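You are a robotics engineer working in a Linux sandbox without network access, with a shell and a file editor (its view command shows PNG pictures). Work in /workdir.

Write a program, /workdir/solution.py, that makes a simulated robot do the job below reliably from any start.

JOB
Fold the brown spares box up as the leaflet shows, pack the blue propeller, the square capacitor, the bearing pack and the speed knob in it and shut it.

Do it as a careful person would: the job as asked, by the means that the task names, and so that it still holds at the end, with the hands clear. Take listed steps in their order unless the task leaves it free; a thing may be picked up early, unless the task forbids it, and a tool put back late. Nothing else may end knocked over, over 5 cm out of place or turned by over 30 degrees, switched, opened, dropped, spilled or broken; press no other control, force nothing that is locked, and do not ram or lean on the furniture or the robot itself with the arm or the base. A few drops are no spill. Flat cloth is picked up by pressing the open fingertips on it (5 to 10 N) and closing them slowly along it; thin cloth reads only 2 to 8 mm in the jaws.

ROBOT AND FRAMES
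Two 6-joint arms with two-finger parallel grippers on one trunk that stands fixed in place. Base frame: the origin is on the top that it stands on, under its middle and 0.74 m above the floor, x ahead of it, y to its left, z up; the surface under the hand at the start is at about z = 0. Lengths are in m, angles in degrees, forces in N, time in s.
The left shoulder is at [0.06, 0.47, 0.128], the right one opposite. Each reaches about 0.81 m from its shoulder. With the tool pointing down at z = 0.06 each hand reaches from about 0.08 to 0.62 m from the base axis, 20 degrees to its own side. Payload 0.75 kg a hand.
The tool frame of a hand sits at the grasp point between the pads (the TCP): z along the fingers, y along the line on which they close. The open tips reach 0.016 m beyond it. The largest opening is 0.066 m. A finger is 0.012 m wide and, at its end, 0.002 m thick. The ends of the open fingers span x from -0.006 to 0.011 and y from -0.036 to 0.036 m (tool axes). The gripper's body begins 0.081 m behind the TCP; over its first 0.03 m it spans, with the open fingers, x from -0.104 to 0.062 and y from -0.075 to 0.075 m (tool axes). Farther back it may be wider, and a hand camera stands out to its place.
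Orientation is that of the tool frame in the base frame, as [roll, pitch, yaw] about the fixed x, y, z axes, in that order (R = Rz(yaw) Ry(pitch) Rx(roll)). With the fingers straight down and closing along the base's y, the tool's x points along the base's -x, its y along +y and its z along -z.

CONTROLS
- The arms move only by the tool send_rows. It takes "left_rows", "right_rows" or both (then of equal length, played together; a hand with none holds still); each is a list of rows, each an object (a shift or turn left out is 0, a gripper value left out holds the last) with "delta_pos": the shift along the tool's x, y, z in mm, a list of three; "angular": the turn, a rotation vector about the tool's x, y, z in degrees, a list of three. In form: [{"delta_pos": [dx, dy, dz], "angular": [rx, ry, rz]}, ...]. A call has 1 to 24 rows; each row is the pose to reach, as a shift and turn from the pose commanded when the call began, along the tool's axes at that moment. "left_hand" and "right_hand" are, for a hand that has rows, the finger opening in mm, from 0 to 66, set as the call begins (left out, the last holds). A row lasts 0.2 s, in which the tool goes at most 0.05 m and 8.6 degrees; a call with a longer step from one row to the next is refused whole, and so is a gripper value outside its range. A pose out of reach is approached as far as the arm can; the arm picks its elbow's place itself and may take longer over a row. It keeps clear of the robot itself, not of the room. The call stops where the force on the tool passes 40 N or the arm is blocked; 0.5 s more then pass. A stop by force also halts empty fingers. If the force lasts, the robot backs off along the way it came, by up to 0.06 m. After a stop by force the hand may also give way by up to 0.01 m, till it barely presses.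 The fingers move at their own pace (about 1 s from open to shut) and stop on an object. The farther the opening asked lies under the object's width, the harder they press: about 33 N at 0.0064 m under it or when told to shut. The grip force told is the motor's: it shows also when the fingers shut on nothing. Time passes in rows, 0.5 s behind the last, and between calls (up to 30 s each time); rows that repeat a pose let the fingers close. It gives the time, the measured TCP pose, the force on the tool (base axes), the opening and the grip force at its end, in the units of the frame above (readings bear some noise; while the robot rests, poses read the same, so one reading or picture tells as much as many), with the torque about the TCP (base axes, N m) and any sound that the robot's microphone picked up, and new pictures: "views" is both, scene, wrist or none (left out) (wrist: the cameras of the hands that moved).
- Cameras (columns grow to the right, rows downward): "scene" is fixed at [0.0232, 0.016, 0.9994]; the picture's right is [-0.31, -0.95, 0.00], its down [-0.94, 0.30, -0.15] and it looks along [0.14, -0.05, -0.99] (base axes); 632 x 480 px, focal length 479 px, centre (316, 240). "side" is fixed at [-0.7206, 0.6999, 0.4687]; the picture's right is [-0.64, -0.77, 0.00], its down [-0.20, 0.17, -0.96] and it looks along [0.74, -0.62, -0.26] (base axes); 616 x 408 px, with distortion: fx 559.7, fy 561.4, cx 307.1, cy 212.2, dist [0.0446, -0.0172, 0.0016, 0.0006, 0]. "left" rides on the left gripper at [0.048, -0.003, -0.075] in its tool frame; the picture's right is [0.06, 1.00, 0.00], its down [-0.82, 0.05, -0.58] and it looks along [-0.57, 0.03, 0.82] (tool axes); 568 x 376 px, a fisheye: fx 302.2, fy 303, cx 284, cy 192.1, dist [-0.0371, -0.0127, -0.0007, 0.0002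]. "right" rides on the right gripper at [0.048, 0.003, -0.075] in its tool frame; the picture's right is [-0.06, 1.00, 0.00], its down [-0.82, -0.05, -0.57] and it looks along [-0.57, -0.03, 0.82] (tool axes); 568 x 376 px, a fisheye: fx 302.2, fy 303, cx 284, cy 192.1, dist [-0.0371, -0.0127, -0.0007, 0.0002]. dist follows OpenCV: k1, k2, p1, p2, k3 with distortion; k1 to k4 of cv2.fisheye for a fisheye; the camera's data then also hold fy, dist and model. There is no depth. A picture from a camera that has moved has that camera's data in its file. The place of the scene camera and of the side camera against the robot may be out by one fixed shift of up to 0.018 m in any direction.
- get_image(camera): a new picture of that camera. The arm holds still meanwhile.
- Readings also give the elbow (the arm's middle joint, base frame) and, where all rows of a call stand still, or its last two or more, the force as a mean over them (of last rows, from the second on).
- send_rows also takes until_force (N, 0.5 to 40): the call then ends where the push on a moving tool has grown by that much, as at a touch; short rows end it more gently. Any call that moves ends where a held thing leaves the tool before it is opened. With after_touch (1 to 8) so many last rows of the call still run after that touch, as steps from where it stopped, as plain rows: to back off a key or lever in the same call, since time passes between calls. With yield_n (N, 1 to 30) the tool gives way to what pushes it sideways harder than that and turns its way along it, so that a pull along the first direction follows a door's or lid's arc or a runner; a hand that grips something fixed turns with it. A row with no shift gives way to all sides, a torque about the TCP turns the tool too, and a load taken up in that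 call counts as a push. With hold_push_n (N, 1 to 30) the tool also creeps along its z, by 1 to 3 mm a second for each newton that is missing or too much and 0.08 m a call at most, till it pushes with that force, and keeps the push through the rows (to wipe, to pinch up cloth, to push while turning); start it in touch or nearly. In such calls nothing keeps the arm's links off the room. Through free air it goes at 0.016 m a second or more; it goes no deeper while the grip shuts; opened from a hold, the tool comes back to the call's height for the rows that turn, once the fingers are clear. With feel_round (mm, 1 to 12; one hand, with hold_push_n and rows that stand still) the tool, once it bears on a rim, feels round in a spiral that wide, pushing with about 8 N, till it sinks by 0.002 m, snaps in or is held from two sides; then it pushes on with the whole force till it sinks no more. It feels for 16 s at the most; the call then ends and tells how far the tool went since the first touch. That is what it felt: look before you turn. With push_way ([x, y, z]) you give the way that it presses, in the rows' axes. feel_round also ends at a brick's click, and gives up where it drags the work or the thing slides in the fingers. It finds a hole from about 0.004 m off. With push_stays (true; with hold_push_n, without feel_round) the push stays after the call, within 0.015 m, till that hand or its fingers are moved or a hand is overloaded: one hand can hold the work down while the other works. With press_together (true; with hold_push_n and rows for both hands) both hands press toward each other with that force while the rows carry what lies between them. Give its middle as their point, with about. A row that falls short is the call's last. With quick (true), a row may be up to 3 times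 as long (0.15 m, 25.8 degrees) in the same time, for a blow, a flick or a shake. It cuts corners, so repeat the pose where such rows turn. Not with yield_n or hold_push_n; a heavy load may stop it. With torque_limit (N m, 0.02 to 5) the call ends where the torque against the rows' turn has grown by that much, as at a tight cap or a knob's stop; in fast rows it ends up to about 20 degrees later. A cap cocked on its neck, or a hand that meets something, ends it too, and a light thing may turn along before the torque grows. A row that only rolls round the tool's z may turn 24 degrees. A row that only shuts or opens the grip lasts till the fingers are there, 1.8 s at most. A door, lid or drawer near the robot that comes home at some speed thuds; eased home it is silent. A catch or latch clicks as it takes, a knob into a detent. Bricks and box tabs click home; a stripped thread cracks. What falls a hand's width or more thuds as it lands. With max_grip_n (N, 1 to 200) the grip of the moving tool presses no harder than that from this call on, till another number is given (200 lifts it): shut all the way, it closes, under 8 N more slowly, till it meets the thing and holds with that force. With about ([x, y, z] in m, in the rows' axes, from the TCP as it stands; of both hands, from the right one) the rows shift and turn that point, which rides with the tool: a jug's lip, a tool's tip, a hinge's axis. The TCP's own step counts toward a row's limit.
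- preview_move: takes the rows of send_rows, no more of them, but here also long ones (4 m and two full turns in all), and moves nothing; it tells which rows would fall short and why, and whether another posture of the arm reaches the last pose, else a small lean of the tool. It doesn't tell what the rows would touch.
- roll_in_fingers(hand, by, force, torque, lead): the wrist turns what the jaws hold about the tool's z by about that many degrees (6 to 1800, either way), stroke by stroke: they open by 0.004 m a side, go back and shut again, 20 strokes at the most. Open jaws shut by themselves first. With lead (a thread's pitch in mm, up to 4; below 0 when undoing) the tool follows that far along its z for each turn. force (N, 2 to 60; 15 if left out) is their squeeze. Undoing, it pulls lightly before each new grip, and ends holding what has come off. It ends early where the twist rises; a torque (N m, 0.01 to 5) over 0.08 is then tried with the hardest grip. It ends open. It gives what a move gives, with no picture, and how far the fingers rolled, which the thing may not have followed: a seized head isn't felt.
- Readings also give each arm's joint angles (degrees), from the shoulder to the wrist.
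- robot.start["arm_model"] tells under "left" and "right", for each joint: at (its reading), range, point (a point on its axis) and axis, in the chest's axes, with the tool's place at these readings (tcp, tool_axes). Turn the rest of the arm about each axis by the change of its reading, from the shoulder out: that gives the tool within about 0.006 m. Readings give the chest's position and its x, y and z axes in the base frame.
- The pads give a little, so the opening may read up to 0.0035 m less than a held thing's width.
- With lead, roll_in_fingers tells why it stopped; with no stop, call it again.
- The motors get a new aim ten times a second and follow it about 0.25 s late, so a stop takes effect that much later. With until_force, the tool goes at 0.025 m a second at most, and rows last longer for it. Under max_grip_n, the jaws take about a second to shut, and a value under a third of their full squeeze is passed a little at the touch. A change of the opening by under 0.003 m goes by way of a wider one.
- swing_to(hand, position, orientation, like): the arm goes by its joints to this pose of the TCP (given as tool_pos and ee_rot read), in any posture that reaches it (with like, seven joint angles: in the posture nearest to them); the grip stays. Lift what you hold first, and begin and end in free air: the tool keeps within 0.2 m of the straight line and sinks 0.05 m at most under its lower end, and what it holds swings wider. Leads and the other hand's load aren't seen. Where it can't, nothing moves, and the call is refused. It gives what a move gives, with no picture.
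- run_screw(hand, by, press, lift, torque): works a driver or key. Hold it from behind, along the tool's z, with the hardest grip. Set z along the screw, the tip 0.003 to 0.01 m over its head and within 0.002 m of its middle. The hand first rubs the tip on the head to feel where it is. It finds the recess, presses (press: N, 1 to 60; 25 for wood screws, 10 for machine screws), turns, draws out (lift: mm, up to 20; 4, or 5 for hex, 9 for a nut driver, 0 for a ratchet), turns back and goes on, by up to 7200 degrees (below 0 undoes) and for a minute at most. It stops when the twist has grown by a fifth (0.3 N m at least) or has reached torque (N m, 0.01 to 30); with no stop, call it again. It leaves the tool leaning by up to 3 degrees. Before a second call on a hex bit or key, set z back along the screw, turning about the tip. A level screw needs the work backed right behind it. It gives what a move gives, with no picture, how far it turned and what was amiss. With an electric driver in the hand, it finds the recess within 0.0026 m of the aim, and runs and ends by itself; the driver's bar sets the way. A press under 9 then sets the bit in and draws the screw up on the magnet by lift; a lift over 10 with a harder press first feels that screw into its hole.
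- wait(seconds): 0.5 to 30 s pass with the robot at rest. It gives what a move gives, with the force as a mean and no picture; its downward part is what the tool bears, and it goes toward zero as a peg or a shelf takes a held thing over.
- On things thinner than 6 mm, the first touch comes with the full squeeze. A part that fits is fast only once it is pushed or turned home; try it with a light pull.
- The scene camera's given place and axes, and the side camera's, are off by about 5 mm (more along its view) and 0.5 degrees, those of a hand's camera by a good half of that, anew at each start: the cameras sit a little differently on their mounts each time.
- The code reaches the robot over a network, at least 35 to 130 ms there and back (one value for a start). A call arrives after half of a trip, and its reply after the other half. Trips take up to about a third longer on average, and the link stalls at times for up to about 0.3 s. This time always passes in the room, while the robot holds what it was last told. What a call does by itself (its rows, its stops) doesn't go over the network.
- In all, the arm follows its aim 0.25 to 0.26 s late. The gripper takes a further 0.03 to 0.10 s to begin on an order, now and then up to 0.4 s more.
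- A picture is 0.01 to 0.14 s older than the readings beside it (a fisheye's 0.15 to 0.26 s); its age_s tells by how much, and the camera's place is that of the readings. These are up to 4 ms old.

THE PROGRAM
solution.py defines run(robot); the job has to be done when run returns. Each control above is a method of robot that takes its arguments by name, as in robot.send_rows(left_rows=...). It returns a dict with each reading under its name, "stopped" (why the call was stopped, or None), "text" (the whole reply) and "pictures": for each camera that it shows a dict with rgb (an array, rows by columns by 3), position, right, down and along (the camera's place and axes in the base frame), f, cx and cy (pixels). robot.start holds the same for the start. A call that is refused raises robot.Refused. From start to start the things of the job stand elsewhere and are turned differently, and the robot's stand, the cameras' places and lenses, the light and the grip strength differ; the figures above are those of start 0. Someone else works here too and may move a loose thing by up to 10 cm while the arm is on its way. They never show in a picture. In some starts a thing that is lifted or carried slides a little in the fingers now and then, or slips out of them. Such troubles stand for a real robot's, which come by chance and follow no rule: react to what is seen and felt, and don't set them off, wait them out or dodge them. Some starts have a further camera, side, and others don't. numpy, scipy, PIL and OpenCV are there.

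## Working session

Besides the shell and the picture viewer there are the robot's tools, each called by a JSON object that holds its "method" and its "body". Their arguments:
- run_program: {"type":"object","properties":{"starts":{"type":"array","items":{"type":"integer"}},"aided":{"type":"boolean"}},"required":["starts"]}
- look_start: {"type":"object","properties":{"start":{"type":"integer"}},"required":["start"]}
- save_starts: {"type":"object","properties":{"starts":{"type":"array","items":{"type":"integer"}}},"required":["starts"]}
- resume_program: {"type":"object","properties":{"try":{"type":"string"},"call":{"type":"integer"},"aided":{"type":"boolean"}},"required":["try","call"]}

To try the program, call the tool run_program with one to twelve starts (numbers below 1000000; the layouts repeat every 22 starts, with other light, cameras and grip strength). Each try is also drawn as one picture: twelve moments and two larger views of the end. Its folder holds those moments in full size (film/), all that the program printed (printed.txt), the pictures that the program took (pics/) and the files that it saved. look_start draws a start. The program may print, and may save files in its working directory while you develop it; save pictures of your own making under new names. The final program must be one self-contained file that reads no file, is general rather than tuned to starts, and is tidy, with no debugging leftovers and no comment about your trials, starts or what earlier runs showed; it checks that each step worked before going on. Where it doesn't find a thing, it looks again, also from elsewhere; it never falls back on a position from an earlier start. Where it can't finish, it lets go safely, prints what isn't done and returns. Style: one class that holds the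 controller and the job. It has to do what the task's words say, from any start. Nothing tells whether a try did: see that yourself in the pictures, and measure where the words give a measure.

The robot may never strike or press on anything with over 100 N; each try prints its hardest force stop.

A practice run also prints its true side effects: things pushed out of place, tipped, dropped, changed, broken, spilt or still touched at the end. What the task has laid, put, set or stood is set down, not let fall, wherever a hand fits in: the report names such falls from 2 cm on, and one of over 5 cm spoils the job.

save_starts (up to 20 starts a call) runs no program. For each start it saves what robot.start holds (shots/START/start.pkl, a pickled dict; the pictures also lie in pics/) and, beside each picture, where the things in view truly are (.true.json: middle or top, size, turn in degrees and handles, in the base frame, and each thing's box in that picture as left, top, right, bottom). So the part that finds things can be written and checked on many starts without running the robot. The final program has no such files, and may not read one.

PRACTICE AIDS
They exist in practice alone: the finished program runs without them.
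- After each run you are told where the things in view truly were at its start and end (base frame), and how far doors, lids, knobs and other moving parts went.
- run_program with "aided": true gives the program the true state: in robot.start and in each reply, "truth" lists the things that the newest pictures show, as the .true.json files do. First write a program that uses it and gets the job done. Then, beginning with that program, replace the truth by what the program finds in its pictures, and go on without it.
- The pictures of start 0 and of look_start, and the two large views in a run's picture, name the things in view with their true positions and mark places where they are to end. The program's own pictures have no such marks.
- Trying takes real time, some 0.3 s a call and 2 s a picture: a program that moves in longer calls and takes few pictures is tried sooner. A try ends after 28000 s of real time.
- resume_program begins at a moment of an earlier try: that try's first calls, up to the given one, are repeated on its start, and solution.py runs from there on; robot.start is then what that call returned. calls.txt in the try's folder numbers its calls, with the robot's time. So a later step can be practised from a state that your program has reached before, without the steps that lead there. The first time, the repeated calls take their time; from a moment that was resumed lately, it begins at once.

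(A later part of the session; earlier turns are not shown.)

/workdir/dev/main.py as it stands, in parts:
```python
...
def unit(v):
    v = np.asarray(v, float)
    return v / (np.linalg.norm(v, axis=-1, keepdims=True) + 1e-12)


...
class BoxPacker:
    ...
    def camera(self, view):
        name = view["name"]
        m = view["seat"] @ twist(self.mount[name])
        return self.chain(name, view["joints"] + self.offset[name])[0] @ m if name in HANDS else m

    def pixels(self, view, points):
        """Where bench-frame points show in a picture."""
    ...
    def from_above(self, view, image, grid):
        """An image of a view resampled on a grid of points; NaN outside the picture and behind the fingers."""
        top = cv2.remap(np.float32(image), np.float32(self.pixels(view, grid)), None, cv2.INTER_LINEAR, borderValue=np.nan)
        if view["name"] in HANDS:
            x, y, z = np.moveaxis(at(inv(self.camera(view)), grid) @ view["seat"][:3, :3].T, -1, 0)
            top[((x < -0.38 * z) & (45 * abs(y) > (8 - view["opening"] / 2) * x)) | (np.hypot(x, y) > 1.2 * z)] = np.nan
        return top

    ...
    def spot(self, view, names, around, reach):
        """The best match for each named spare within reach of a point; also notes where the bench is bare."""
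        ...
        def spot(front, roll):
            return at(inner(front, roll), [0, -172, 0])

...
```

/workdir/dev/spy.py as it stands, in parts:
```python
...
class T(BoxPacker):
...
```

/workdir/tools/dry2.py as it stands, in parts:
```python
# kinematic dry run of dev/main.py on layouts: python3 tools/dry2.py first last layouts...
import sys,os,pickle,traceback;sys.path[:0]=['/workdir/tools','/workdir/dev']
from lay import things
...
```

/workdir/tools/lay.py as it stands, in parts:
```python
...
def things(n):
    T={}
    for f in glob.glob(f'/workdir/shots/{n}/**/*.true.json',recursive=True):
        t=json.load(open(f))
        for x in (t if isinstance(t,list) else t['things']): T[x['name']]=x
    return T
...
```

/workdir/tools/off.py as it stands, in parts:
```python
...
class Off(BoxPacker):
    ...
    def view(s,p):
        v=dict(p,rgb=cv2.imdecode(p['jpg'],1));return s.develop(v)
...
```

{"method": "run_program", "body": {"starts": [0,1,2,3,4,6], "aided": true}}

```text
start 0: the program ran to its end; ended at 1412 s after 921 calls; force stops 0; side effects: none; picture: runs/066_start0/film.png
truly, at the start (base frame, m): brown spares box middle [0.204, -0.107, 0.002], turned 149.0 degrees; blue propeller middle [0.322, 0.23, 0.01], turned -120.0 degrees; brown spares box inside top [0.203, -0.108, 0.003], turned 149.0 degrees; square capacitor middle [0.122, 0.152, 0.009], turned -96.0 degrees; bearing pack middle [0.186, 0.192, 0.009], turned 98.0 degrees; speed knob middle [0.267, 0.121, 0.009], turned -122.0 degrees; brown spares box wall top middle [0.271, 0.005, 0.002], turned to -0.0 degrees (shut 90.0, open 0.0); brown spares box front wall middle [0.257, -0.018, 0.002], turned to -0.0 degrees (shut 90.0, open 0.0);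 brown spares box inner wall middle [0.285, 0.028, 0.002], turned to 0.0 degrees (shut 90.0, open 0.0); brown spares box left front ear middle [0.352, -0.073, 0.002], turned to -0.0 degrees (shut 90.0, open 0.0); brown spares box right front ear middle [0.163, 0.04, 0.002], turned to -0.0 degrees (shut 90.0, open 0.0); brown spares box left side middle [0.299, -0.164, 0.002], turned to 0.0 degrees (shut 90.0, open 0.0); leaflet middle [0.497, -0.153, 0.133], turned -86.0 degrees; brown spares box right side middle [0.109, -0.05, 0.002], turned to 0.0 degrees (shut 90.0, open 0.0); brown spares box back wall middle [0.151, -0.195, 0.002], turned to -0.0 degrees (shut 90.0, open 0.0); brown spares box left back ear middle [0.246, -0.252, 0.002], turned to 0.0 degrees (shut 90.0, open 0.0)
truly, at the end (base frame, m): brown spares box middle [0.188, 0.039, 0.002], turned 179.0 degrees; blue propeller middle [0.158, 0.034, 0.013], turned -5.0 degrees; brown spares box inside top [0.188, 0.037, 0.003], turned 179.0 degrees; square capacitor middle [0.244, 0.063, 0.012], turned -1.0 degrees; bearing pack middle [0.239, 0.012, 0.012], turned 178.0 degrees; speed knob middle [0.194, 0.083, 0.012], turned -123.0 degrees; brown spares box back wall middle [0.186, -0.041, 0.026], turned to 87.8 degrees (shut 90.0, open 0.0); brown spares box left back ear middle [0.246, -0.037, 0.026], turned to 92.3 degrees (shut 90.0, open 0.0); brown spares box right back ear middle [0.127, -0.035, 0.026], turned to 92.3 degrees (shut 90.0, open 0.0); brown spares box lid middle [0.188, 0.032, 0.047], turned to 93.9 degrees (shut 90.0, open 0.0); brown spares box left lid wing middle [0.269, 0.033, 0.029], turned to 91.9 degrees (shut 90.0, open 0.0); brown spares box right lid wing middle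 [0.106, 0.036, 0.029], turned to 90.6 degrees (shut 90.0, open 0.0); brown spares box left side middle [0.274, 0.037, 0.026], turned to 89.8 degrees (shut 90.0, open 0.0); brown spares box right side middle [0.101, 0.041, 0.026], turned to 89.8 degrees (shut 90.0, open 0.0); brown spares box wall top middle [0.189, 0.115, 0.05], turned to 83.8 degrees (shut 90.0, open 0.0); brown spares box lid flap middle [0.189, 0.107, 0.025], turned to 85.9 degrees (shut 90.0, open 0.0)
truly, parts that move: brown spares box wall top turns from 90 (shut) to 0 (open) degrees: -0 at the start, -0.1 to 96.6 on the way, 83.8 at the end; brown spares box front wall turns from 90 (shut) to 0 (open) degrees: -0 at the start, -0.1 to 92.5 on the way, 89.4 at the end; brown spares box inner wall turns from 90 (shut) to 0 (open) degrees: 0 at the start, 0 to 110.9 on the way, 95.3 at the end; brown spares box left front ear turns from 90 (shut) to 0 (open) degrees: -0 at the start, -10.1 to 158.3 on the way, 89.6 at the end; brown spares box right front ear turns from 90 (shut) to 0 (open) degrees: -0 at the start, -12.6 to 158.9 on the way, 89.6 at the end; brown spares box left side turns from 90 (shut) to 0 (open) degrees: 0 at the start, 0 to 139.4 on the way, 89.8 at the end; brown spares box right side turns from 90 (shut) to 0 (open) degrees: 0 at the start, 0 to 140.5 on the way, 89.8 at the end; brown spares box back wall turns from 90 (shut) to 0 (open) degrees: -0 at the start, -0.6 to 90.7 on the way, 87.8 at the end

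start 1: the program ran to its end; ended at 1625 s after 1096 calls; force stops 6, the hardest at 43 N; side effects: none; picture: runs/066_start1/film.png
truly, at the start (base frame, m): brown spares box middle [0.144, -0.188, 0.002], turned 152.0 degrees; blue propeller middle [0.243, 0.143, 0.01], turned -119.0 degrees; brown spares box inside top [0.143, -0.189, 0.003], turned 152.0 degrees; square capacitor middle [0.121, 0.18, 0.009], turned 133.0 degrees; bearing pack middle [0.348, 0.28, 0.009], turned -12.0 degrees; speed knob middle [0.238, 0.242, 0.009], turned 93.0 degrees; leaflet middle [0.502, -0.131, 0.133], turned -76.0 degrees; brown spares box left front ear middle [0.291, -0.146, 0.002], turned to -0.0 degrees (shut 90.0, open 0.0); brown spares box inner wall middle [0.218, -0.048, 0.002], turned to 0.0 degrees (shut 90.0, open 0.0); brown spares box wall top middle [0.205, -0.072, 0.002], turned to -0.0 degrees (shut 90.0, open 0.0); brown spares box front wall middle [0.192, -0.096, 0.002], turned to -0.0 degrees (shut 90.0, open 0.0); brown spares box left side middle [0.242, -0.239, 0.002], turned to 0.0 degrees (shut 90.0, open 0.0); desk calendar middle [0.61, 0.21, 0.065], turned -98.0 degrees; marker pen middle [0.53, 0.35, 0.009], turned -78.0 degrees; brown spares box right front ear middle [0.095, -0.043, 0.002], turned to -0.0 degrees (shut 90.0, open 0.0); brown spares box left back ear middle [0.194, -0.33, 0.002], turned to 0.0 degrees (shut 90.0, open 0.0)
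truly, at the end (base frame, m): brown spares box middle [0.199, 0.042, 0.002], turned 179.0 degrees; blue propeller middle [0.17, 0.039, 0.013], turned -1.0 degrees; brown spares box inside top [0.199, 0.041, 0.003], turned 179.0 degrees; square capacitor middle [0.251, 0.064, 0.012], turned 179.0 degrees; bearing pack middle [0.251, 0.013, 0.012], turned 177.0 degrees; speed knob middle [0.206, 0.088, 0.012], turned 66.0 degrees; brown spares box back wall middle [0.197, -0.037, 0.026], turned to 88.4 degrees (shut 90.0, open 0.0); brown spares box left back ear middle [0.257, -0.034, 0.026], turned to 91.1 degrees (shut 90.0, open 0.0); brown spares box right back ear middle [0.137, -0.031, 0.026], turned to 91.0 degrees (shut 90.0, open 0.0); brown spares box lid middle [0.199, 0.036, 0.047], turned to 94.0 degrees (shut 90.0, open 0.0); brown spares box left lid wing middle [0.281, 0.036, 0.028], turned to 87.8 degrees (shut 90.0, open 0.0); brown spares box right lid wing middle [0.116, 0.04, 0.028], turned to 87.8 degrees (shut 90.0, open 0.0); brown spares box left side middle [0.285, 0.04, 0.026], turned to 89.6 degrees (shut 90.0, open 0.0); brown spares box right side middle [0.112, 0.044, 0.026], turned to 89.6 degrees (shut 90.0, open 0.0); brown spares box wall top middle [0.2, 0.118, 0.05], turned to 85.7 degrees (shut 90.0, open 0.0); brown spares box lid flap middle [0.2, 0.11, 0.024], turned to 85.9 degrees (shut 90.0, open 0.0)
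truly, parts that move: brown spares box left front ear turns from 90 (shut) to 0 (open) degrees: -0 at the start, -9.3 to 158.8 on the way, 89.6 at the end; brown spares box inner wall turns from 90 (shut) to 0 (open) degrees: 0 at the start, 0 to 109.4 on the way, 93.4 at the end; brown spares box wall top turns from 90 (shut) to 0 (open) degrees: -0 at the start, -0.2 to 97.7 on the way, 85.7 at the end; brown spares box front wall turns from 90 (shut) to 0 (open) degrees: -0 at the start, -0.1 to 92.6 on the way, 89.4 at the end; brown spares box left side turns from 90 (shut) to 0 (open) degrees: 0 at the start, 0 to 139 on the way, 89.6 at the end; brown spares box right front ear turns from 90 (shut) to 0 (open) degrees: -0 at the start, -12.1 to 159.1 on the way, 89.6 at the end; brown spares box left back ear turns from 90 (shut) to 0 (open) degrees: 0 at the start, -9.3 to 158.6 on the way, 91.1 at the end; brown spares box right side turns from 90 (shut) to 0 (open) degrees: 0 at the start, 0 to 140.3 on the way, 89.6 at the end

start 2: the program ran to its end; ended at 1439 s after 893 calls; force stops 0; side effects: none; picture: runs/066_start2/film.png
truly, at the start (base frame, m): brown spares box middle [0.233, -0.007, 0.002], turned -15.0 degrees; blue propeller middle [0.119, -0.202, 0.011], turned 91.0 degrees; brown spares box inside top [0.233, -0.006, 0.003], turned -15.0 degrees; square capacitor middle [0.235, -0.353, 0.009], turned -11.0 degrees; bearing pack middle [0.166, -0.294, 0.009], turned 126.0 degrees; speed knob middle [0.279, -0.294, 0.009], turned 113.0 degrees; brown spares box lid flap middle [0.307, 0.278, 0.002], turned to 0.0 degrees (shut 90.0, open 0.0); brown spares box inner wall middle [0.193, -0.16, 0.002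], turned to -0.0 degrees (shut 90.0, open 0.0); brown spares box right front ear middle [0.313, -0.137, 0.002], turned to -0.0 degrees (shut 90.0, open 0.0); brown spares box wall top middle [0.2, -0.134, 0.002], turned to -0.0 degrees (shut 90.0, open 0.0); brown spares box front wall middle [0.206, -0.107, 0.002], turned to -0.0 degrees (shut 90.0, open 0.0); brown spares box lid middle [0.283, 0.188, 0.002], turned to -0.0 degrees (shut 90.0, open 0.0); brown spares box right lid wing middle [0.381, 0.165, 0.002], turned to 0.0 degrees (shut 90.0, open 0.0); brown spares box left lid wing middle [0.187, 0.216, 0.002], turned to 0.0 degrees (shut 90.0, open 0.0)
truly, at the end (base frame, m): brown spares box middle [0.182, -0.037, 0.002], turned 3.0 degrees; blue propeller middle [0.153, -0.036, 0.013], turned -2.0 degrees; brown spares box inside top [0.182, -0.035, 0.003], turned 3.0 degrees; square capacitor middle [0.235, -0.056, 0.012], turned -179.0 degrees; bearing pack middle [0.229, -0.007, 0.012], turned 3.0 degrees; speed knob middle [0.189, -0.08, 0.012], turned 87.0 degrees; brown spares box back wall middle [0.178, 0.043, 0.026], turned to 87.6 degrees (shut 90.0, open 0.0); brown spares box right back ear middle [0.238, 0.041, 0.026], turned to 91.0 degrees (shut 90.0, open 0.0); brown spares box left back ear middle [0.119, 0.035, 0.026], turned to 91.0 degrees (shut 90.0, open 0.0); brown spares box lid middle [0.182, -0.03, 0.049], turned to 92.6 degrees (shut 90.0, open 0.0); brown spares box right lid wing middle [0.264, -0.029, 0.031], turned to 91.1 degrees (shut 90.0, open 0.0); brown spares box left lid wing middle [0.1, -0.037, 0.031], turned to 90.4 degrees (shut 90.0, open 0.0); brown spares box right side middle [0.269, -0.032, 0.026],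 turned to 89.6 degrees (shut 90.0, open 0.0); brown spares box left side middle [0.096, -0.041, 0.026], turned to 89.6 degrees (shut 90.0, open 0.0); brown spares box lid flap middle [0.186, -0.104, 0.029], turned to 87.1 degrees (shut 90.0, open 0.0); brown spares box wall top middle [0.186, -0.113, 0.05], turned to 83.5 degrees (shut 90.0, open 0.0)
truly, parts that move: brown spares box lid flap turns from 90 (shut) to 0 (open) degrees: 0 at the start, -17.1 to 133.6 on the way, 87.1 at the end; brown spares box inner wall turns from 90 (shut) to 0 (open) degrees: -0 at the start, -0 to 110.4 on the way, 95.6 at the end; brown spares box right front ear turns from 90 (shut) to 0 (open) degrees: -0 at the start, -10.4 to 159.2 on the way, 89.6 at the end; brown spares box wall top turns from 90 (shut) to 0 (open) degrees: -0 at the start, -0.4 to 97.4 on the way, 83.5 at the end; brown spares box front wall turns from 90 (shut) to 0 (open) degrees: -0 at the start, -0.1 to 92.3 on the way, 89.4 at the end; brown spares box lid turns from 90 (shut) to 0 (open) degrees: -0 at the start, -2.5 to 92.9 on the way, 92.6 at the end; brown spares box right lid wing turns from 90 (shut) to 0 (open) degrees: 0 at the start, 0 to 153.5 on the way, 91.1 at the end; brown spares box left lid wing turns from 90 (shut) to 0 (open) degrees: 0 at the start, 0 to 152.1 on the way, 90.4 at the end

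start 3: the program ran to its end; ended at 2968 s after 1991 calls; force stops 0; side effects: none; picture: runs/066_start3/film.png
truly, at the start (base frame, m): brown spares box middle [0.156, 0.167, 0.002], turned 20.0 degrees; blue propeller middle [0.192, -0.207, 0.01], turned 17.0 degrees; brown spares box inside top [0.155, 0.168, 0.003], turned 20.0 degrees; square capacitor middle [0.078, -0.034, 0.009], turned -108.0 degrees; bearing pack middle [0.017, -0.24, 0.009], turned -179.0 degrees; speed knob middle [0.15, -0.309, 0.009], turned -156.0 degrees; brown spares box right front ear middle [0.295, 0.105, 0.002], turned to -0.0 degrees (shut 90.0, open 0.0); brown spares box inner wall middle [0.209, 0.018, 0.002], turned to 0.0 degrees (shut 90.0, open 0.0); brown spares box wall top middle [0.2, 0.044, 0.002], turned to -0.0 degrees (shut 90.0, open 0.0); brown spares box front wall middle [0.191, 0.069, 0.002], turned to -0.0 degrees (shut 90.0, open 0.0); brown spares box right side middle [0.26, 0.204, 0.002], turned to 0.0 degrees (shut 90.0, open 0.0); brown spares box left front ear middle [0.087, 0.03, 0.002], turned to -0.0 degrees (shut 90.0, open 0.0); brown spares box right back ear middle [0.225, 0.301, 0.002], turned to 0.0 degrees (shut 90.0, open 0.0); brown spares box left side middle [0.052, 0.129, 0.002], turned to 0.0 degrees (shut 90.0, open 0.0); brown spares box back wall middle [0.121, 0.264, 0.002], turned to -0.0 degrees (shut 90.0, open 0.0); brown spares box left back ear middle [0.017, 0.226, 0.002], turned to 0.0 degrees (shut 90.0, open 0.0)
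truly, at the end (base frame, m): brown spares box middle [0.187, -0.034, 0.002], turned 1.0 degrees; blue propeller middle [0.243, -0.327, 0.01], turned 18.0 degrees; brown spares box inside top [0.187, -0.033, 0.003], turned 1.0 degrees; square capacitor middle [0.037, -0.077, 0.009], turned -172.0 degrees; bearing pack middle [0.017, -0.24, 0.009], turned -179.0 degrees; speed knob middle [0.193, -0.077, 0.012], turned -123.0 degrees; brown spares box lid flap middle [0.182, 0.209, 0.117], turned to 77.6 degrees (shut 90.0, open 0.0); brown spares box right lid wing middle [0.265, 0.146, 0.079], turned to 92.0 degrees (shut 90.0, open 0.0); brown spares box lid middle [0.183, 0.151, 0.062], turned to -0.4 degrees (shut 90.0, open 0.0)
truly, parts that move: brown spares box right front ear turns from 90 (shut) to 0 (open) degrees: -0 at the start, -12.9 to 159.1 on the way, 89.6 at the end; brown spares box inner wall turns from 90 (shut) to 0 (open) degrees: 0 at the start, 0 to 111.4 on the way, 98.3 at the end; brown spares box wall top turns from 90 (shut) to 0 (open) degrees: -0 at the start, -0.2 to 97 on the way, 80.8 at the end; brown spares box front wall turns from 90 (shut) to 0 (open) degrees: -0 at the start, -0.1 to 92.2 on the way, 89.5 at the end; brown spares box right side turns from 90 (shut) to 0 (open) degrees: 0 at the start, 0 to 140.7 on the way, 89.1 at the end; brown spares box left front ear turns from 90 (shut) to 0 (open) degrees: -0 at the start, -12.8 to 158.8 on the way, 89.6 at the end; brown spares box right back ear turns from 90 (shut) to 0 (open) degrees: 0 at the start, -12.9 to 157.3 on the way, 93.4 at the end; brown spares box left side turns from 90 (shut) to 0 (open) degrees: 0 at the start, 0 to 140.7 on the way, 89.2 at the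 end

start 4: the program ran to its end; ended at 868 s after 576 calls; force stops 0; side effects: none; picture: runs/066_start4/film.png
truly, at the start (base frame, m): brown spares box middle [0.256, 0.128, 0.002], turned 38.0 degrees; blue propeller middle [0.111, -0.234, 0.01], turned 8.0 degrees; brown spares box inside top [0.255, 0.129, 0.003], turned 38.0 degrees; square capacitor middle [0.247, -0.099, 0.009], turned -112.0 degrees; bearing pack middle [0.084, -0.088, 0.009], turned 168.0 degrees; speed knob middle [0.332, -0.132, 0.009], turned -15.0 degrees; brown spares box right side middle [0.343, 0.197, 0.002], turned to 0.0 degrees (shut 90.0, open 0.0); brown spares box right front ear middle [0.408, 0.114, 0.002], turned to -0.0 degrees (shut 90.0, open 0.0); brown spares box front wall middle [0.32, 0.047, 0.002], turned to -0.0 degrees (shut 90.0, open 0.0); brown spares box wall top middle [0.337, 0.025, 0.002], turned to -0.0 degrees (shut 90.0, open 0.0); brown spares box inner wall middle [0.354, 0.004, 0.002], turned to 0.0 degrees (shut 90.0, open 0.0); brown spares box right back ear middle [0.279, 0.277, 0.002], turned to 0.0 degrees (shut 90.0, open 0.0); brown spares box back wall middle [0.192, 0.209, 0.002], turned to -0.0 degrees (shut 90.0, open 0.0); brown spares box left side middle [0.169, 0.059, 0.002], turned to 0.0 degrees (shut 90.0, open 0.0); brown spares box left front ear middle [0.235, -0.023, 0.002], turned to -0.0 degrees (shut 90.0, open 0.0); brown spares box left back ear middle [0.106, 0.14, 0.002], turned to 0.0 degrees (shut 90.0, open 0.0)
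truly, at the end (base frame, m): brown spares box middle [0.178, 0.045, 0.002], turned 7.0 degrees; blue propeller middle [0.199, -0.327, 0.01], turned 9.0 degrees; brown spares box inside top [0.178, 0.046, 0.003], turned 7.0 degrees; square capacitor middle [0.357, -0.232, 0.009], turned -112.0 degrees; bearing pack middle [0.059, -0.27, 0.009], turned 168.0 degrees; speed knob middle [0.388, -0.176, 0.009], turned -15.0 degrees; brown spares box inner wall middle [0.196, -0.095, 0.049], turned to 21.9 degrees (shut 90.0, open 0.0); brown spares box wall top middle [0.194, -0.077, 0.029], turned to -4.6 degrees (shut 90.0, open 0.0); brown spares box right front ear middle [0.248, -0.021, 0.029], turned to 94.1 degrees (shut 90.0, open 0.0); brown spares box front wall middle [0.191, -0.054, 0.015], turned to 32.8 degrees (shut 90.0, open 0.0); brown spares box left front ear middle [0.127, -0.036, 0.029], turned to 94.1 degrees (shut 90.0, open 0.0); brown spares box back wall middle [0.164, 0.147, 0.002], turned to -0.0 degrees (shut 90.0, open 0.0); brown spares box right back ear middle [0.254, 0.158, 0.025], turned to -0.6 degrees (shut 90.0, open 0.0); brown spares box left back ear middle [0.076, 0.135, 0.025], turned to -0.5 degrees (shut 90.0, open 0.0); brown spares box right side middle [0.267, 0.056, 0.025], turned to 82.3 degrees (shut 90.0, open 0.0); brown spares box left side middle [0.089, 0.033, 0.026], turned to 82.8 degrees (shut 90.0, open 0.0)
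truly, parts that move: brown spares box right side turns from 90 (shut) to 0 (open) degrees: 0 at the start, 0 to 139.9 on the way, 82.3 at the end; brown spares box right front ear turns from 90 (shut) to 0 (open) degrees: -0 at the start, -11.2 to 158.7 on the way, 94.1 at the end; brown spares box front wall turns from 90 (shut) to 0 (open) degrees: -0 at the start, -0.1 to 92.9 on the way, 32.8 at the end; brown spares box wall top turns from 90 (shut) to 0 (open) degrees: -0 at the start, -21.6 to 67.2 on the way, -4.6 at the end; brown spares box inner wall turns from 90 (shut) to 0 (open) degrees: 0 at the start, 0 to 62 on the way, 21.9 at the end; brown spares box right back ear turns from 90 (shut) to 0 (open) degrees: 0 at the start, -11.2 to 0.1 on the way, -0.6 at the end; brown spares box back wall turns from 90 (shut) to 0 (open) degrees: -0 at the start, -0 to 2.2 on the way, -0 at the end; brown spares box left side turns from 90 (shut) to 0 (open) degrees: 0 at the start, 0 to 140.5 on the way, 82.8 at the end

start 6: the program ran to its end; ended at 121 s after 76 calls; force stops 0; side effects: none; picture: runs/066_start6/film.png
truly, at the start (base frame, m): brown spares box middle [0.12, -0.143, 0.002], turned 178.0 degrees; blue propeller middle [0.268, 0.164, 0.01], turned 17.0 degrees; brown spares box inside top [0.12, -0.144, 0.003], turned 178.0 degrees; square capacitor middle [0.14, 0.197, 0.009], turned 102.0 degrees; bearing pack middle [0.087, 0.248, 0.009], turned 87.0 degrees; speed knob middle [0.025, 0.279, 0.009], turned -96.0 degrees; marker pen middle [0.48, 0.4, 0.009], turned -78.0 degrees; brown spares box left lid wing middle [0.212, -0.351, 0.002], turned to 0.0 degrees (shut 90.0, open 0.0); desk calendar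 middle [0.56, 0.26, 0.065], turned -98.0 degrees; leaflet middle [0.428, -0.161, 0.133], turned -104.0 degrees; brown spares box left back ear middle [0.226, -0.25, 0.002], turned to 0.0 degrees (shut 90.0, open 0.0); brown spares box lid flap middle [0.108, -0.437, 0.002], turned to 0.0 degrees (shut 90.0, open 0.0); brown spares box lid middle [0.112, -0.344, 0.002], turned to 0.0 degrees (shut 90.0, open 0.0); brown spares box back wall middle [0.116, -0.246, 0.002], turned to -0.0 degrees (shut 90.0, open 0.0); brown spares box left side middle [0.231, -0.147, 0.002], turned to 0.0 degrees (shut 90.0, open 0.0)
truly, at the end (base frame, m): brown spares box middle [0.12, -0.143, 0.002], turned 178.0 degrees; blue propeller middle [0.268, 0.164, 0.01], turned 17.0 degrees; brown spares box inside top [0.12, -0.144, 0.003], turned 178.0 degrees; square capacitor middle [0.14, 0.197, 0.009], turned 102.0 degrees; bearing pack middle [0.087, 0.248, 0.009], turned 87.0 degrees; speed knob middle [0.025, 0.279, 0.009], turned -96.0 degrees; brown spares box left lid wing middle [0.212, -0.351, 0.002], turned to 0.0 degrees (shut 90.0, open 0.0); brown spares box lid flap middle [0.108, -0.437, 0.002], turned to 0.0 degrees (shut 90.0, open 0.0); brown spares box lid middle [0.112, -0.344, 0.002], turned to 0.0 degrees (shut 90.0, open 0.0); brown spares box left back ear middle [0.226, -0.25, 0.002], turned to 0.0 degrees (shut 90.0, open 0.0); brown spares box back wall middle [0.116, -0.246, 0.002], turned to -0.0 degrees (shut 90.0, open 0.0); leaflet middle [0.428, -0.161, 0.133], turned -104.0 degrees; brown spares box right lid wing middle [0.011, -0.342, 0.002], turned to 0.0 degrees (shut 90.0, open 0.0); brown spares box left side middle [0.231, -0.147, 0.002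], turned to 0.0 degrees (shut 90.0, open 0.0); marker pen middle [0.48, 0.4, 0.009], turned -78.0 degrees; brown spares box right back ear middle [0.006, -0.241, 0.002], turned to 0.0 degrees (shut 90.0, open 0.0)
truly, parts that move: brown spares box left lid wing turns from 90 (shut) to 0 (open) degrees: 0 at the start, 0 to 0 on the way, 0 at the end; brown spares box left back ear turns from 90 (shut) to 0 (open) degrees: 0 at the start, 0 to 0 on the way, 0 at the end; brown spares box lid flap turns from 90 (shut) to 0 (open) degrees: 0 at the start, 0 to 0 on the way, 0 at the end; brown spares box lid turns from 90 (shut) to 0 (open) degrees: 0 at the start, 0 to 0 on the way, 0 at the end; brown spares box back wall turns from 90 (shut) to 0 (open) degrees: -0 at the start, -0 to -0 on the way, -0 at the end; brown spares box left side turns from 90 (shut) to 0 (open) degrees: 0 at the start, 0 to 0 on the way, 0 at the end; brown spares box right lid wing turns from 90 (shut) to 0 (open) degrees: 0 at the start, 0 to 0 on the way, 0 at the end; brown spares box inner wall turns from 90 (shut) to 0 (open) degrees: 0 at the start, 0 to 0 on the way, 0 at the end
```

```bash
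cd /workdir && tools/a
```

```text
#### 066_start0 0@43 1@180 2@279 3@358 4@413 5@460 6@493 7@558 8@608 9@706 10@732 11@867 12@913  t=1404 real=1146
6 anchor right [-0.  -5.  -0.3] 0.8s get_bearings:658/find_blank:619/stand_by:426/travel:401
Trying again, because the square capacitor has moved [clear_bench:819/park:804/pick:745].
121 anchor left [0.7 2.1 2.1] 0.7s clear_bench:819/park:805/carry:758/travel:401
190 anchor right [ 0.7 -1.  -3.1] 0.8s position_blank:848/slide_blank:835/travel:401
213 anchor right [-1.  -2.2  2. ] 0.8s position_blank:848/slide_blank:835/travel:401
222 anchor left [-0.1 -0.5  3.7] 0.8s k:848/slide_blank:844/find_blank:619/stand_by:426/travel:401
807 anchor left [-1.7 -2.4 -1.9] 0.8s /pack:1184/locate:712/look_down:688/look_from:604/travel:401
875 anchor right [ 1.3 -2.7  2.3] 0.8s shut_lid:1221/hover:857/travel:401
898 anchor right [-1.5  2.9  0.7] 0.8s shut_lid:1239/hover:857/travel:401
== END err [0.7 1.1 0.2] WT=84 fS=90 nS=90 BW=88 fBE=92 fW=92 LID=94 FL=86 nW=91 nBE=92
#### 066_start1 0@43 1@288 2@387 3@496 4@551 5@598 6@633 7@698 8@748 9@846 10@872 11@1008 12@1088  t=1616 real=1365
60 anchor left [-1.2  2.8  0.1] 0.8s _bench:812/search:700/look_down:688/look_from:604/travel:401
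   TEXT 92 ['stopped in row 4 (left hand): the force on the tool passed its limit at 40 N (the readings'] clear_bench:819/park:805/carry:765 [-0.9, -0.4, 7.4] [1.1, 0.5, 0.4]
Trying again, because stopped in row 4 (left hand): the force on the tool passed i [clear_bench:819/park:805/carry:765].
96 anchor left [1.7 1.  3.8] 0.8s clear_bench:819/let_go:409
141 anchor left [-1.9 -1.4 -2.3] 0.7s clear_bench:819/park:804/pick:742/travel:401
   TEXT 145 ['stopped in row 1 (left hand): the force on the tool passed its limit at 42 N (the readings'] clear_bench:819/park:804/pick:748 [-0.3, -0.6, 0.3] [-0.5, -0.1, -1.1]
Trying again, because stopped in row 1 (left hand): the force on the tool passed i [clear_bench:819/park:804/pick:748].
   TEXT 160 ['stopped in row 5 (left hand): the force on the tool passed its limit at 42 N (the readings'] clear_bench:819/park:804/pick:747 [0.0, -0.5, 6.0] [0.8, 0.4, 0.1]
Trying again, because stopped in row 5 (left hand): the force on the tool passed i [clear_bench:819/park:804/pick:747].
   TEXT 175 ['stopped in row 5 (left hand): the force on the tool passed its limit at 40 N (the readings'] clear_bench:819/park:804/pick:747 [-1.0, -0.2, 4.6] [1.0, 0.0, 0.7]
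Trying again, because stopped in row 5 (left hand): the force on the tool passed i [clear_bench:819/park:804/pick:747].
   TEXT 191 ['stopped in row 1 (left hand): the force on the tool passed its limit at 43 N (the readings'] clear_bench:819/park:804/pick:748 [-0.4, 0.0, 5.8] [0.1, -0.5, -0.5]
#### 066_start2 0@46 1@149 2@246 3@325 4@380 5@427 6@461 7@526 8@576 9@674 10@700 11@839 12@885  t=1429 real=1179
   TEXT 438 ['stopped in row 3 (right hand): the held thing left the tool; the commanded pose is now the'] lock_front_wall:1042/roll_inner_wall:1029 [-2.4, 1.5, 3.0] [-1.2, -1.8, -0.2]
== END err [ 1.5 -1.  -0.7] FL=87 WT=84 LID=93 fW=91 nW=90 BW=88 nBE=91 fS=90 nS=90 fBE=91
#### 066_start3 0@43 1@128 2@227 3@306 4@361 5@408 6@442 7@507 8@557 9@655 10@681  t=1140 real=941
4 anchor left [-0.7  3.7 -1.3] 0.8s get_bearings:658/find_blank:619/stand_by:426/travel:401
6 anchor right [-0.1 -3.8 -1.2] 0.8s get_bearings:658/find_blank:619/stand_by:426/travel:401
   TEXT 419 ['stopped in row 3 (right hand): the held thing left the tool; the commanded pose is now the'] lock_front_wall:1042/roll_inner_wall:1029 [-0.3, 0.0, -0.9] [0.5, -1.3, 1.9]
764 anchor right [1.5 0.4 2.8] 0.8s locate:715/search:700/look_down:688/look_from:604/travel:401
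Trying again, because the square capacitor cannot be seen well enough [pack_spares:1202/pack:1184/locate:720].
Trying again, because the square capacitor cannot be seen well enough [pack_spares:1202/pack:1184/locate:720].
1043 anchor right [-2.  -2.2  1.4] 0.8s /pack:1184/locate:712/look_down:688/look_from:604/travel:401
1136 anchor right [-1.6  3.2 -1.3] 0.9s locate:715/search:700/look_down:688/look_from:604/travel:401
Trying again, because the square capacitor cannot be seen well enough [pack_spares:1202/pack:1184/locate:720].
1219 anchor right [ 2.4 -2.2 -0.2] 0.9s locate:715/search:700/look_down:688/look_from:604/travel:401
Trying again, because the square capacitor cannot be seen well enough [pack_spares:1202/pack:1184/locate:720].
1471 anchor right [-1.  -1.7 -2.4] 0.8s locate:715/search:700/look_down:688/look_from:604/travel:401
#### 066_start4 0@43 1@208 2@284 3@363 4@418 5@465  t=705 real=567
Trying again, because the bearing pack has moved [clear_bench:819/park:804/pick:745].
Trying again, because the rolled front wall is not between the fingers [lock_front_wall:1042/roll_inner_wall:1033/expect_card:882].
Trying again, because the rolled front wall is not between the fingers [lock_front_wall:1042/roll_inner_wall:1033/expect_card:882].
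Trying again, because the rolled front wall is not between the fingers [lock_front_wall:1042/roll_inner_wall:1033/expect_card:882].
Trying again, because the rolled front wall is not between the fingers [lock_front_wall:1042/roll_inner_wall:1033/expect_card:882].
FAIL @ 576   line 1262, in <lambda>;  line 421, in persist;main.Trouble: the inner wall does not lock [];
#### 066_start6 0@43  t=68 real=61
6 anchor right [-3.   0.7 -0.2] 0.8s get_bearings:658/find_blank:619/stand_by:426/travel:401
FAIL @ 76   line 812, in clear_bench;  File "/workdir/dev/spy.py", line 68, in search;  line 705, in search;main.Trouble: the square capacitor is not in sight [clear_bench:812/search:705];
06:44:21
```

```bash
cd /workdir; sed -i 's/Trying|TEXT|FAIL|END|anchor/Trying|TEXT|FAIL|END/' tools/a; grep -h search runs/066_*/out.txt | awk '!(/search capa/ && c++>1)' | cut -c1-200; sed -n '/== 0/,/== 1/p' runs/066_start3/out.txt | cut -c1-150; tools/py <<'E'
from off import *
ims=[]
for r in ('066_start6','066_start3'):
    o=Off(r);P=[p for p in o.pics if 'search' in p['where']][:5]
    for p in P[2:4]: ims.append(o.view(p)['rgb'][...,::-1])
cv2.imwrite('view/a.png',np.vstack([np.hstack(ims[:2]),np.hstack(ims[2:])]))
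E
```

```text
58 search knob 172/5 [ 0.  7. -2.] capa 140/5 [-0.5  0.5 -1. ] pack 171/5 [-1.5  1.5 -2. ] prop 144/5 [  3.5   0.5 -10. ]
180 search knob 170/11 [-3.   8.5 -2. ] capa 158/11 [0. 1. 0.] pack 164/11 [ 0.   2.5 -3. ] prop 118/11 [  4.  -2. -10.]
60 anchor left [-1.2  2.8  0.1] 0.8s _bench:812/search:700/look_down:688/look_from:604/travel:401
76 search knob 169/11 [-10.    0.5  -2. ] capa 125/11 [ 0.5 -3.  28. ] pack 169/11 [-4.5 -0.5 -2. ] prop 138/11 [-3. -1. -9.]
136 search prop 131/11 [-4.  -1.5 -9. ]
288 search knob 171/11 [-5.5  5.5  2. ] capa 119/11 [-5. -2.  1.] pack 169/11 [-4.5 -2.  -2. ] prop 142/11 [ -2.5  -3.  -10. ]
79 search knob 170/11 [-7.5 -3.   2. ] capa 139/11 [-4. -1.  1.] pack 163/11 [-2.5  1.5 -1. ] prop 151/11 [-2. -2.  4.]
149 search knob 171/11 [-4.5 -1.5  2. ] capa 138/11 [-4. -1.  1.] pack 151/11 [-4. -1. -1.] prop 155/11 [-3.5 -5.5  1. ]
76 search knob 170/11 [7.5 3.  1. ] capa 118/11 [ 190.5 -540.5    3. ] pack 157/11 [2.5 1.5 4. ] prop 157/11 [-1.5  6.   3. ]
128 search knob 170/11 [9. 3. 1.] capa 115/11 [ 190.5 -540.5    3. ] pack 157/11 [2.5 0.  4. ] prop 147/11 [3.  4.5 2. ]
758 search capa 112/11 [ 231.5 -497.5   67. ]
764 anchor right [1.5 0.4 2.8] 0.8s locate:715/search:700/look_down:688/look_from:604/travel:401
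795 search capa 117/11 [ 231.5 -497.5   67. ]
1136 anchor right [-1.6  3.2 -1.3] 0.9s locate:715/search:700/look_down:688/look_from:604/travel:401
1219 anchor right [ 2.4 -2.2 -0.2] 0.9s locate:715/search:700/look_down:688/look_from:604/travel:401
1471 anchor right [-1.  -1.7 -2.4] 0.8s locate:715/search:700/look_down:688/look_from:604/travel:401
1487 anchor right [-3.2 -2.5  1. ] 0.9s locate:715/search:700/look_down:688/look_from:604/travel:401
1493 anchor right [-1.4  3.6  1.9] 0.8s locate:715/search:700/look_down:688/look_from:604/travel:401
76 search knob 171/11 [4. 6. 0.] capa 110/11 [0.5 0.  7. ] pack 146/11 [ 1.5 -3.5  2. ] prop 140/11 [ 0. -3.  2.]
126 search pack 166/5 [ 0.  -1.5  3. ]
208 search knob 171/9 [2. 5. 0.] capa 143/9 [1.5 2.5 2. ] pack 169/9 [ 1.  -1.5  2. ] prop 145/9 [ 0.5 -1.5  1. ]
76 search knob 170/11 [ 6.5  1.5 -1. ] capa 107/11 None pack 167/11 None prop 141/11 None
FAIL @ 76   line 812, in clear_bench;  File "/workdir/dev/spy.py", line 68, in search;  line 705, in search;main.Trouble: the square capacitor is not in sight [clear_bench:812/search:705];
== 0 find the flat box @43 t=71 real=60
76 search knob 170/11 [7.5 3.  1. ] capa 118/11 [ 190.5 -540.5    3. ] pack 157/11 [2.5 1.5 4. ] prop 157/11 [-1.5  6.   3. ]
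79 locate blue propeller [ 190.5 -202.5   20. ] [145] err [-1.5  4.5  3. ]
128 search knob 170/11 [9. 3. 1.] capa 115/11 [ 190.5 -540.5    3. ] pack 157/11 [2.5 0.  4. ] prop 147/11 [3.  4.5 2. ]
== 1 make room for it @128 t=201 real=167
```

View /workdir/view/a.png

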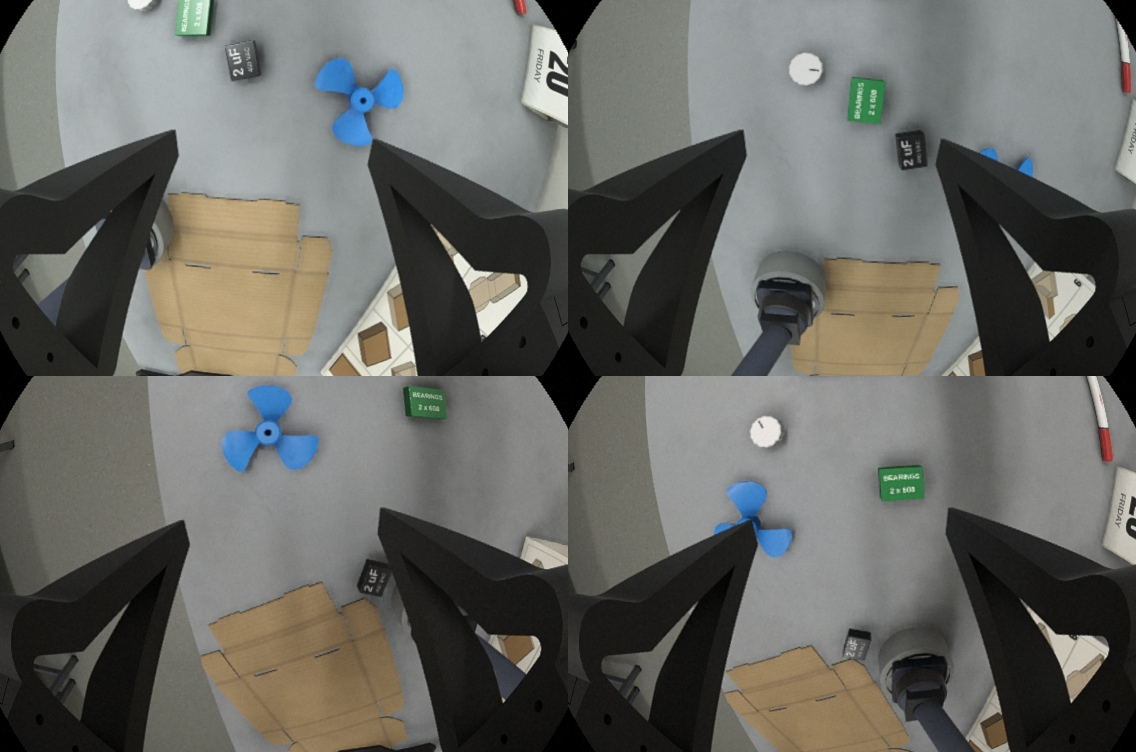

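```bash
cd /workdir && cat > tools/items.py <<'E'
# offline evaluation of spot(): python3 tools/items.py runs...
import sys;sys.path.insert(0,'/workdir/tools')
from off import *
N=[n for n in SPARES if os.environ.get('I','') in n];res={n:[] for n in N}
for r in [d for a in sys.argv[1:] for d in sorted(glob.glob(f'/workdir/runs/{a}*'))]:
    o=Off(os.path.basename(r));P=[p for p in o.pics if any(w in p['where'] for w in('search','locate','pick'))];P=P[:36]+[p for p in P[36:] if 'search' not in p['where']][:14]
    for p in P:
        v=o.view(p);o.place=p['place'];o.fold=p['fold'];C=o.camera(v);T=C@inv(v['seat']);d=T[:3,:3]@unit([-.4,0,1]);c=C[:3,3]-d*C[2,3]/d[2]
        for n,(sc,pl) in o.spot(v,N,c,220 if 'search' in p['where'] else 170).items():
            ts=[q['truth'][n] for q in o.pics if n in q['truth']]
            if not ts: 
                from lay import things
                ts=[dict(things(int(r.split('start')[1])%22)[n],n=0)]
            t=min(ts,key=lambda t:abs(t['n']-p['n']));x=at(o.mirror,np.array(t['centre'])*1000)
            def crop(x):
                g=np.dstack(np.meshgrid(x[0]+np.arange(-40,40.),x[1]-o.mirror[1,1]*np.arange(-40,40.),[11.]));im=cv2.remap(v['rgb'],np.float32(o.pixels(v,g)),None,1)[...,::-1].copy();cv2.putText(im,'%d'%(sc*100),(0,10),0,.4,(0,0,255));return im
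            vis=np.isfinite(o.from_above(v,v['light'],x+np.array([[[0,0,0],[20,0,0],[-20,0,0],[0,20,0],[0,-20,0.]]]))).all() and abs(x-c)[:2].max()<150
            res[n].append((np.linalg.norm(pl[:2]-x[:2])<18,sc,vis,crop(pl),crop(x),np.linalg.norm(pl[:2]-x[:2]),'search' in p['where']))
    del o
rows=[]
for n,R in res.items():
    tr=sorted([x for x in R if x[0] and x[2]],key=lambda x:x[1]);fa=sorted([x for x in R if not x[0]],key=lambda x:-x[1]);mi=[x for x in fa if x[2]]
    print(n,'true',len(tr),[int(100*x[1]) for x in tr[:8]],'med',int(100*tr[len(tr)//2][1]),'false',[int(100*x[1]) for x in fa[:8]],'missed',len(mi),'err close',np.percentile([x[5] for x in tr if not x[6]],[50,90,100]))
    L=[x[3] for x in tr[:6]]+[x[3] for x in fa[:5]]+[x[4] for x in mi[:4]];rows.append(np.hstack(L+[L[0]*0]*(15-len(L))))
cv2.imwrite('/workdir/view/a.png',np.vstack(rows))
E
time python3 tools/items.py 066
```

```text
speed knob true 61 [45, 47, 47, 65, 72, 127, 149, 154] med 168 false [146, 145, 129, 119, 116, 114, 109, 108] missed 6 err close [ 4.4 10.6 13.9]
square capacitor true 46 [68, 81, 82, 91, 91, 91, 92, 96] med 142 false [119, 116, 109, 102, 100, 98, 97, 97] missed 3 err close [2.9 5.5 5.7]
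bearing pack true 61 [88, 105, 112, 118, 119, 122, 124, 125] med 157 false [47, 47, 47, 46, 46, 46, 46, 46] missed 0 err close [ 3.   5.3 10.4]
blue propeller true 63 [75, 86, 91, 102, 102, 106, 109, 114] med 138 false [42, 29, 29, 28, 27, 27, 27, 27] missed 0 err close [ 3.6  8.6 12.5]
real	2m12.177s
user	2m11.659s
sys	0m0.508s
```

View /workdir/view/a.png

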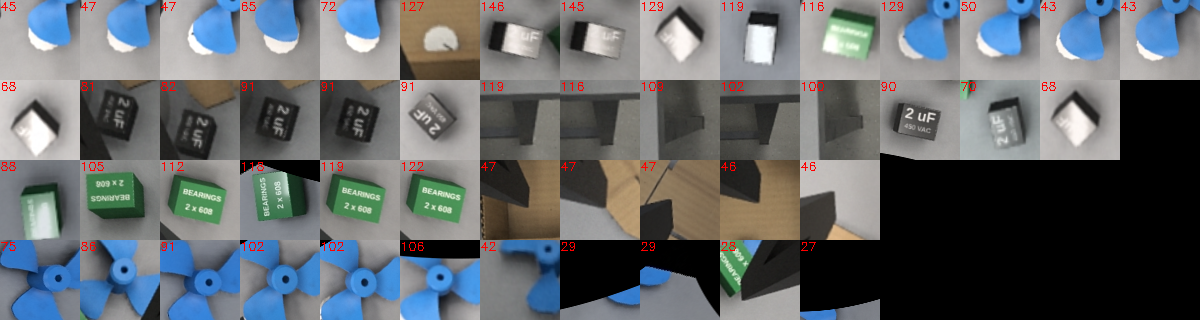

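```bash
cd /workdir && sed -n '/== 0/,/== 3/p' runs/066_start1/out.txt | grep -v anchor | grep -v TEXT | cut -c1-170; sed -n '/== 11/,$p' runs/066_start1/out.txt | grep -v anchor| cut -c1-150;  sed -n '/== 4/,$p' runs/066_start4/out.txt | grep -v anchor| cut -c1-150 | head -16; tools/py <<'E'
from off import *
o=Off('066_start1');last={}
for p in o.pics:
    for n in SPARES:
        if n in p['truth']:
            c=np.round(np.array(p['truth'][n]['centre'])*1000)
            if abs(c-last.get(n,0)).max()>3: print(p['truth'][n]['n'],n,c,p['where'][-30:]);last[n]=c
    if p['n']>300: break
E
```

```text
== 0 find the flat box @43 t=66 real=59
76 search knob 169/11 [-10.    0.5  -2. ] capa 125/11 [ 0.5 -3.  28. ] pack 169/11 [-4.5 -0.5 -2. ] prop 138/11 [-3. -1. -9.]
79 locate blue propeller [ 241.5 -145.5  110. ] [141] err [-1.5 -2.5 -9. ]
Trying again, because stopped in row 4 (left hand): the force on the tool passed i [clear_bench:819/park:805/carry:765].
136 search prop 131/11 [-4.  -1.5 -9. ]
139 locate blue propeller [ 246.  -325.5  115. ] [131, 106, 26, 94, 111, 77, 26, 26, 92, 26, 26, 130] err [-4.  -1.5 -9. ]
Trying again, because stopped in row 1 (left hand): the force on the tool passed i [clear_bench:819/park:804/pick:748].
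155 locate blue propeller [ 246.  -313.5  110. ] [133] err [ -4.    0.5 -10. ]
Trying again, because stopped in row 5 (left hand): the force on the tool passed i [clear_bench:819/park:804/pick:747].
170 locate blue propeller [ 244.5 -316.5  115. ] [137] err [-2.5 -1.5 -7. ]
Trying again, because stopped in row 5 (left hand): the force on the tool passed i [clear_bench:819/park:804/pick:747].
185 locate blue propeller [ 241.5 -309.   110. ] [133] err [ -3.5  -1.  -11. ]
Trying again, because stopped in row 1 (left hand): the force on the tool passed i [clear_bench:819/park:804/pick:748].
200 locate blue propeller [ 243.  -310.5  110. ] [139] err [ -2.   -0.5 -10. ]
218 locate square capacitor [ 118.5 -180.    50. ] [151] err [-2.5  0.   3. ]
239 locate speed knob [ 250.5 -256.5    0. ] [167, 168] err [-4.5  0.5  1. ]
288 search knob 171/11 [-5.5  5.5  2. ] capa 119/11 [-5. -2.  1.] pack 169/11 [-4.5 -2.  -2. ] prop 142/11 [ -2.5  -3.  -10. ]
== 1 make room for it @288 t=387 real=311
294 survey [95 95] err [-3.2 -1.7  0.2] 
317 survey [97 97] err [-3.9 -1.3  0.1] 
339 survey [97 96] err [-3.9 -1.3  0.1] 
387 calib [185.3 -40.    3.8] err [-4.4 -2.3  0.1]  [95 94 95 95 96 96 95 94 94 93 96 95 96 96 96 96 95 96 96 95 93 96 96] 
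    [-0.   0.1 -0.3 -0.1  2.1 -1.9] [-0.9 -0.1 -0.4  3.4  1.3  0.7] [ 1.5  0.6 -0.4] [ 0.2 -0.7  0.7]
== 2 slide it between the arms @387 t=554 real=447
392 survey [97 96] side1~-1 err [-4.4 -1.9  0.1] 
402 survey [93 96] err [-4.5 -2.   0.1] 
404 bench z 0.1
Trying again, because stopped in row 9 (left hand): the held thing left the tool;  [fold_sides:959/fold_side:931/pinch_side:919].
422 survey [97 96] side1~7 err [-4.3 -2.   0.1] fS=8
432 survey [93 96] err [-4.4 -2.1  0.1] 
434 bench z 0.1
449 paused tip [ 35.8 -44.6  25.6] d [4.  0.4 1.6] w 52.5 F8 err [-4.1 -2.   0.1] fFE=-9 fS=139 fBE=-9
456 survey [94 96] side1~83 err [-4.4 -2.1  0.1] fS=82 fBE=-1
461 survey [94 96] side-1~0 err [-4.4 -2.1  0.1] 
472 survey [94 95] err [-4.1 -2.1  0.1] 
474 bench z -0.2
489 paused tip [-35.1 -42.2  26. ] d [-3.3  2.8  2. ] w 52.9 F11 err [-3.8 -2.6  0.3] nFE=-12 nS=140 nBE=-12
496 survey [95 97] side-1~84 err [-4.1 -2.1  0.1] nS=83 nBE=-1
== 3 fold the sides up @496 t=708 real=576
== 11 pack the spares @1008 t=1489 real=1224
1014 survey [96 98] err [-4.  -1.   0.1] 
   TEXT 1033 ['stopped in row 12 (left hand): the force on the tool passed its limit at 40 N (the reading'] shut_lid:1237 [0.8, 1.5, 0.8] [-0.5, -0.4,
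Trying again, because stopped in row 12 (left hand): the force on the tool passed  [shut_lid:1237].
1047 survey [64 94] err [-4.1 -0.9 -0.1] fBE=89 BW=69 LID=56 FL=79 nW=91 nBE=89
1070 paused tip [ -1.4 -55.5  48.4] d [-1.4 -0.5 -1.6] w 30.0 F2 err [-4.7  0.5  0.2] BW=88 LID=94 FL=86
1077 paused tip [  -1.2 -132.1  109. ] d [-1.2 -2.1 -1. ] w 30.0 F3 err [-4.6  0.4  0.2] fW=88 nW=88
1083 survey [95 97] back~88 lid~90 err [-4.1 -1.4 -0. ] 
1088 survey [95 97] lid~92 err [-4.4 -0.4  0.2] 
== 12 shut the lid @1088 t=1616 real=1365
== END err [-4.4 -0.4  0.2] WT=86 fS=90 fBE=91 nS=90 fW=88 BW=88 LID=94 FL=86 nW=88 nBE=91
== 4 fold the front ears in @418 t=625 real=509
423 survey [96 98] front~-0 err [ 1.4 -0.4  0.2] 
430 card? the side w 2.0
438 paused tip [  68.7 -125.6   77.3] d [ 0.7 -0.7 -0.4] w 0.0 F4 err [ 0.1 -0.4  0.8] fS=89 FW=54 WT=8 IW=7
448 survey [97 97] front~28 err [1.1 0.2 0.2] fS=83 FW=28 WT=1 IW=1
458 paused tip [ 40.  -81.5  89.6] d [-0.  -0.8 -0.7] w 0.0 F6 err [1.1 0.4 0.2] FW=86 WT=6 IW=5
465 survey [95 98] front~48 err [1.3 0.4 0.2] FW=47 WT=1 IW=1
== 5 fold the front wall up @465 t=705 real=567
481 paused tip [  0.6 -80.1  11.4] d [ 0.6 -5.1  2.4] w 3.0 F5 err [ 1.2 -0.1  0.2] FW=87 IW=22
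481 card? the rolled front wall w 3.0
Trying again, because the rolled front wall is not between the fingers [lock_front_wall:1042/roll_inner_wall:1033/expect_card:882].
495 survey [97 98] front~52 rim~51 inner~60 err [ 1.3 -1.1  0.3] FW=52 WT=15 IW=26
510 paused tip [ -1.2 -78.2  12.3] d [-1.2 -3.2  3.3] w 2.1 F5 err [ 1.4 -1.3  0.2] FW=90 WT=-14
510 card? the rolled front wall w 2.1
Trying again, because the rolled front wall is not between the fingers [lock_front_wall:1042/roll_inner_wall:1033/expect_card:882].
524 survey [96 98] front~50 rim~56 inner~60 err [ 1.3 -0.2  0.3] FW=52 WT=7 IW=29
7 speed knob [238. 242.   9.] et_bearings:658/find_blank:621
7 square capacitor [121. 180.   9.] et_bearings:658/find_blank:621
7 bearing pack [348. 280.   9.] et_bearings:658/find_blank:621
7 blue propeller [243. 143.  10.] et_bearings:658/find_blank:621
102 speed knob [227. 290.   9.] 12/look_down:688/look_from:605
102 blue propeller [250. 324.  18.] 12/look_down:688/look_from:605
155 speed knob [228. 276.   9.] 12/look_down:688/look_from:605
155 blue propeller [250. 314.  17.] 12/look_down:688/look_from:605
185 speed knob [227. 267.   9.] 12/look_down:688/look_from:605
185 blue propeller [245. 308.  17.] 12/look_down:688/look_from:605
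200 speed knob [237. 262.   9.] 12/look_down:688/look_from:605
218 speed knob [255. 257.   9.] 12/look_down:688/look_from:605
218 blue propeller [295. 411.  10.] 12/look_down:688/look_from:605
236 square capacitor [ 65. 268.   9.] 12/look_down:688/look_from:605
258 speed knob [256. 286.   9.] 00/look_down:688/look_from:605
```

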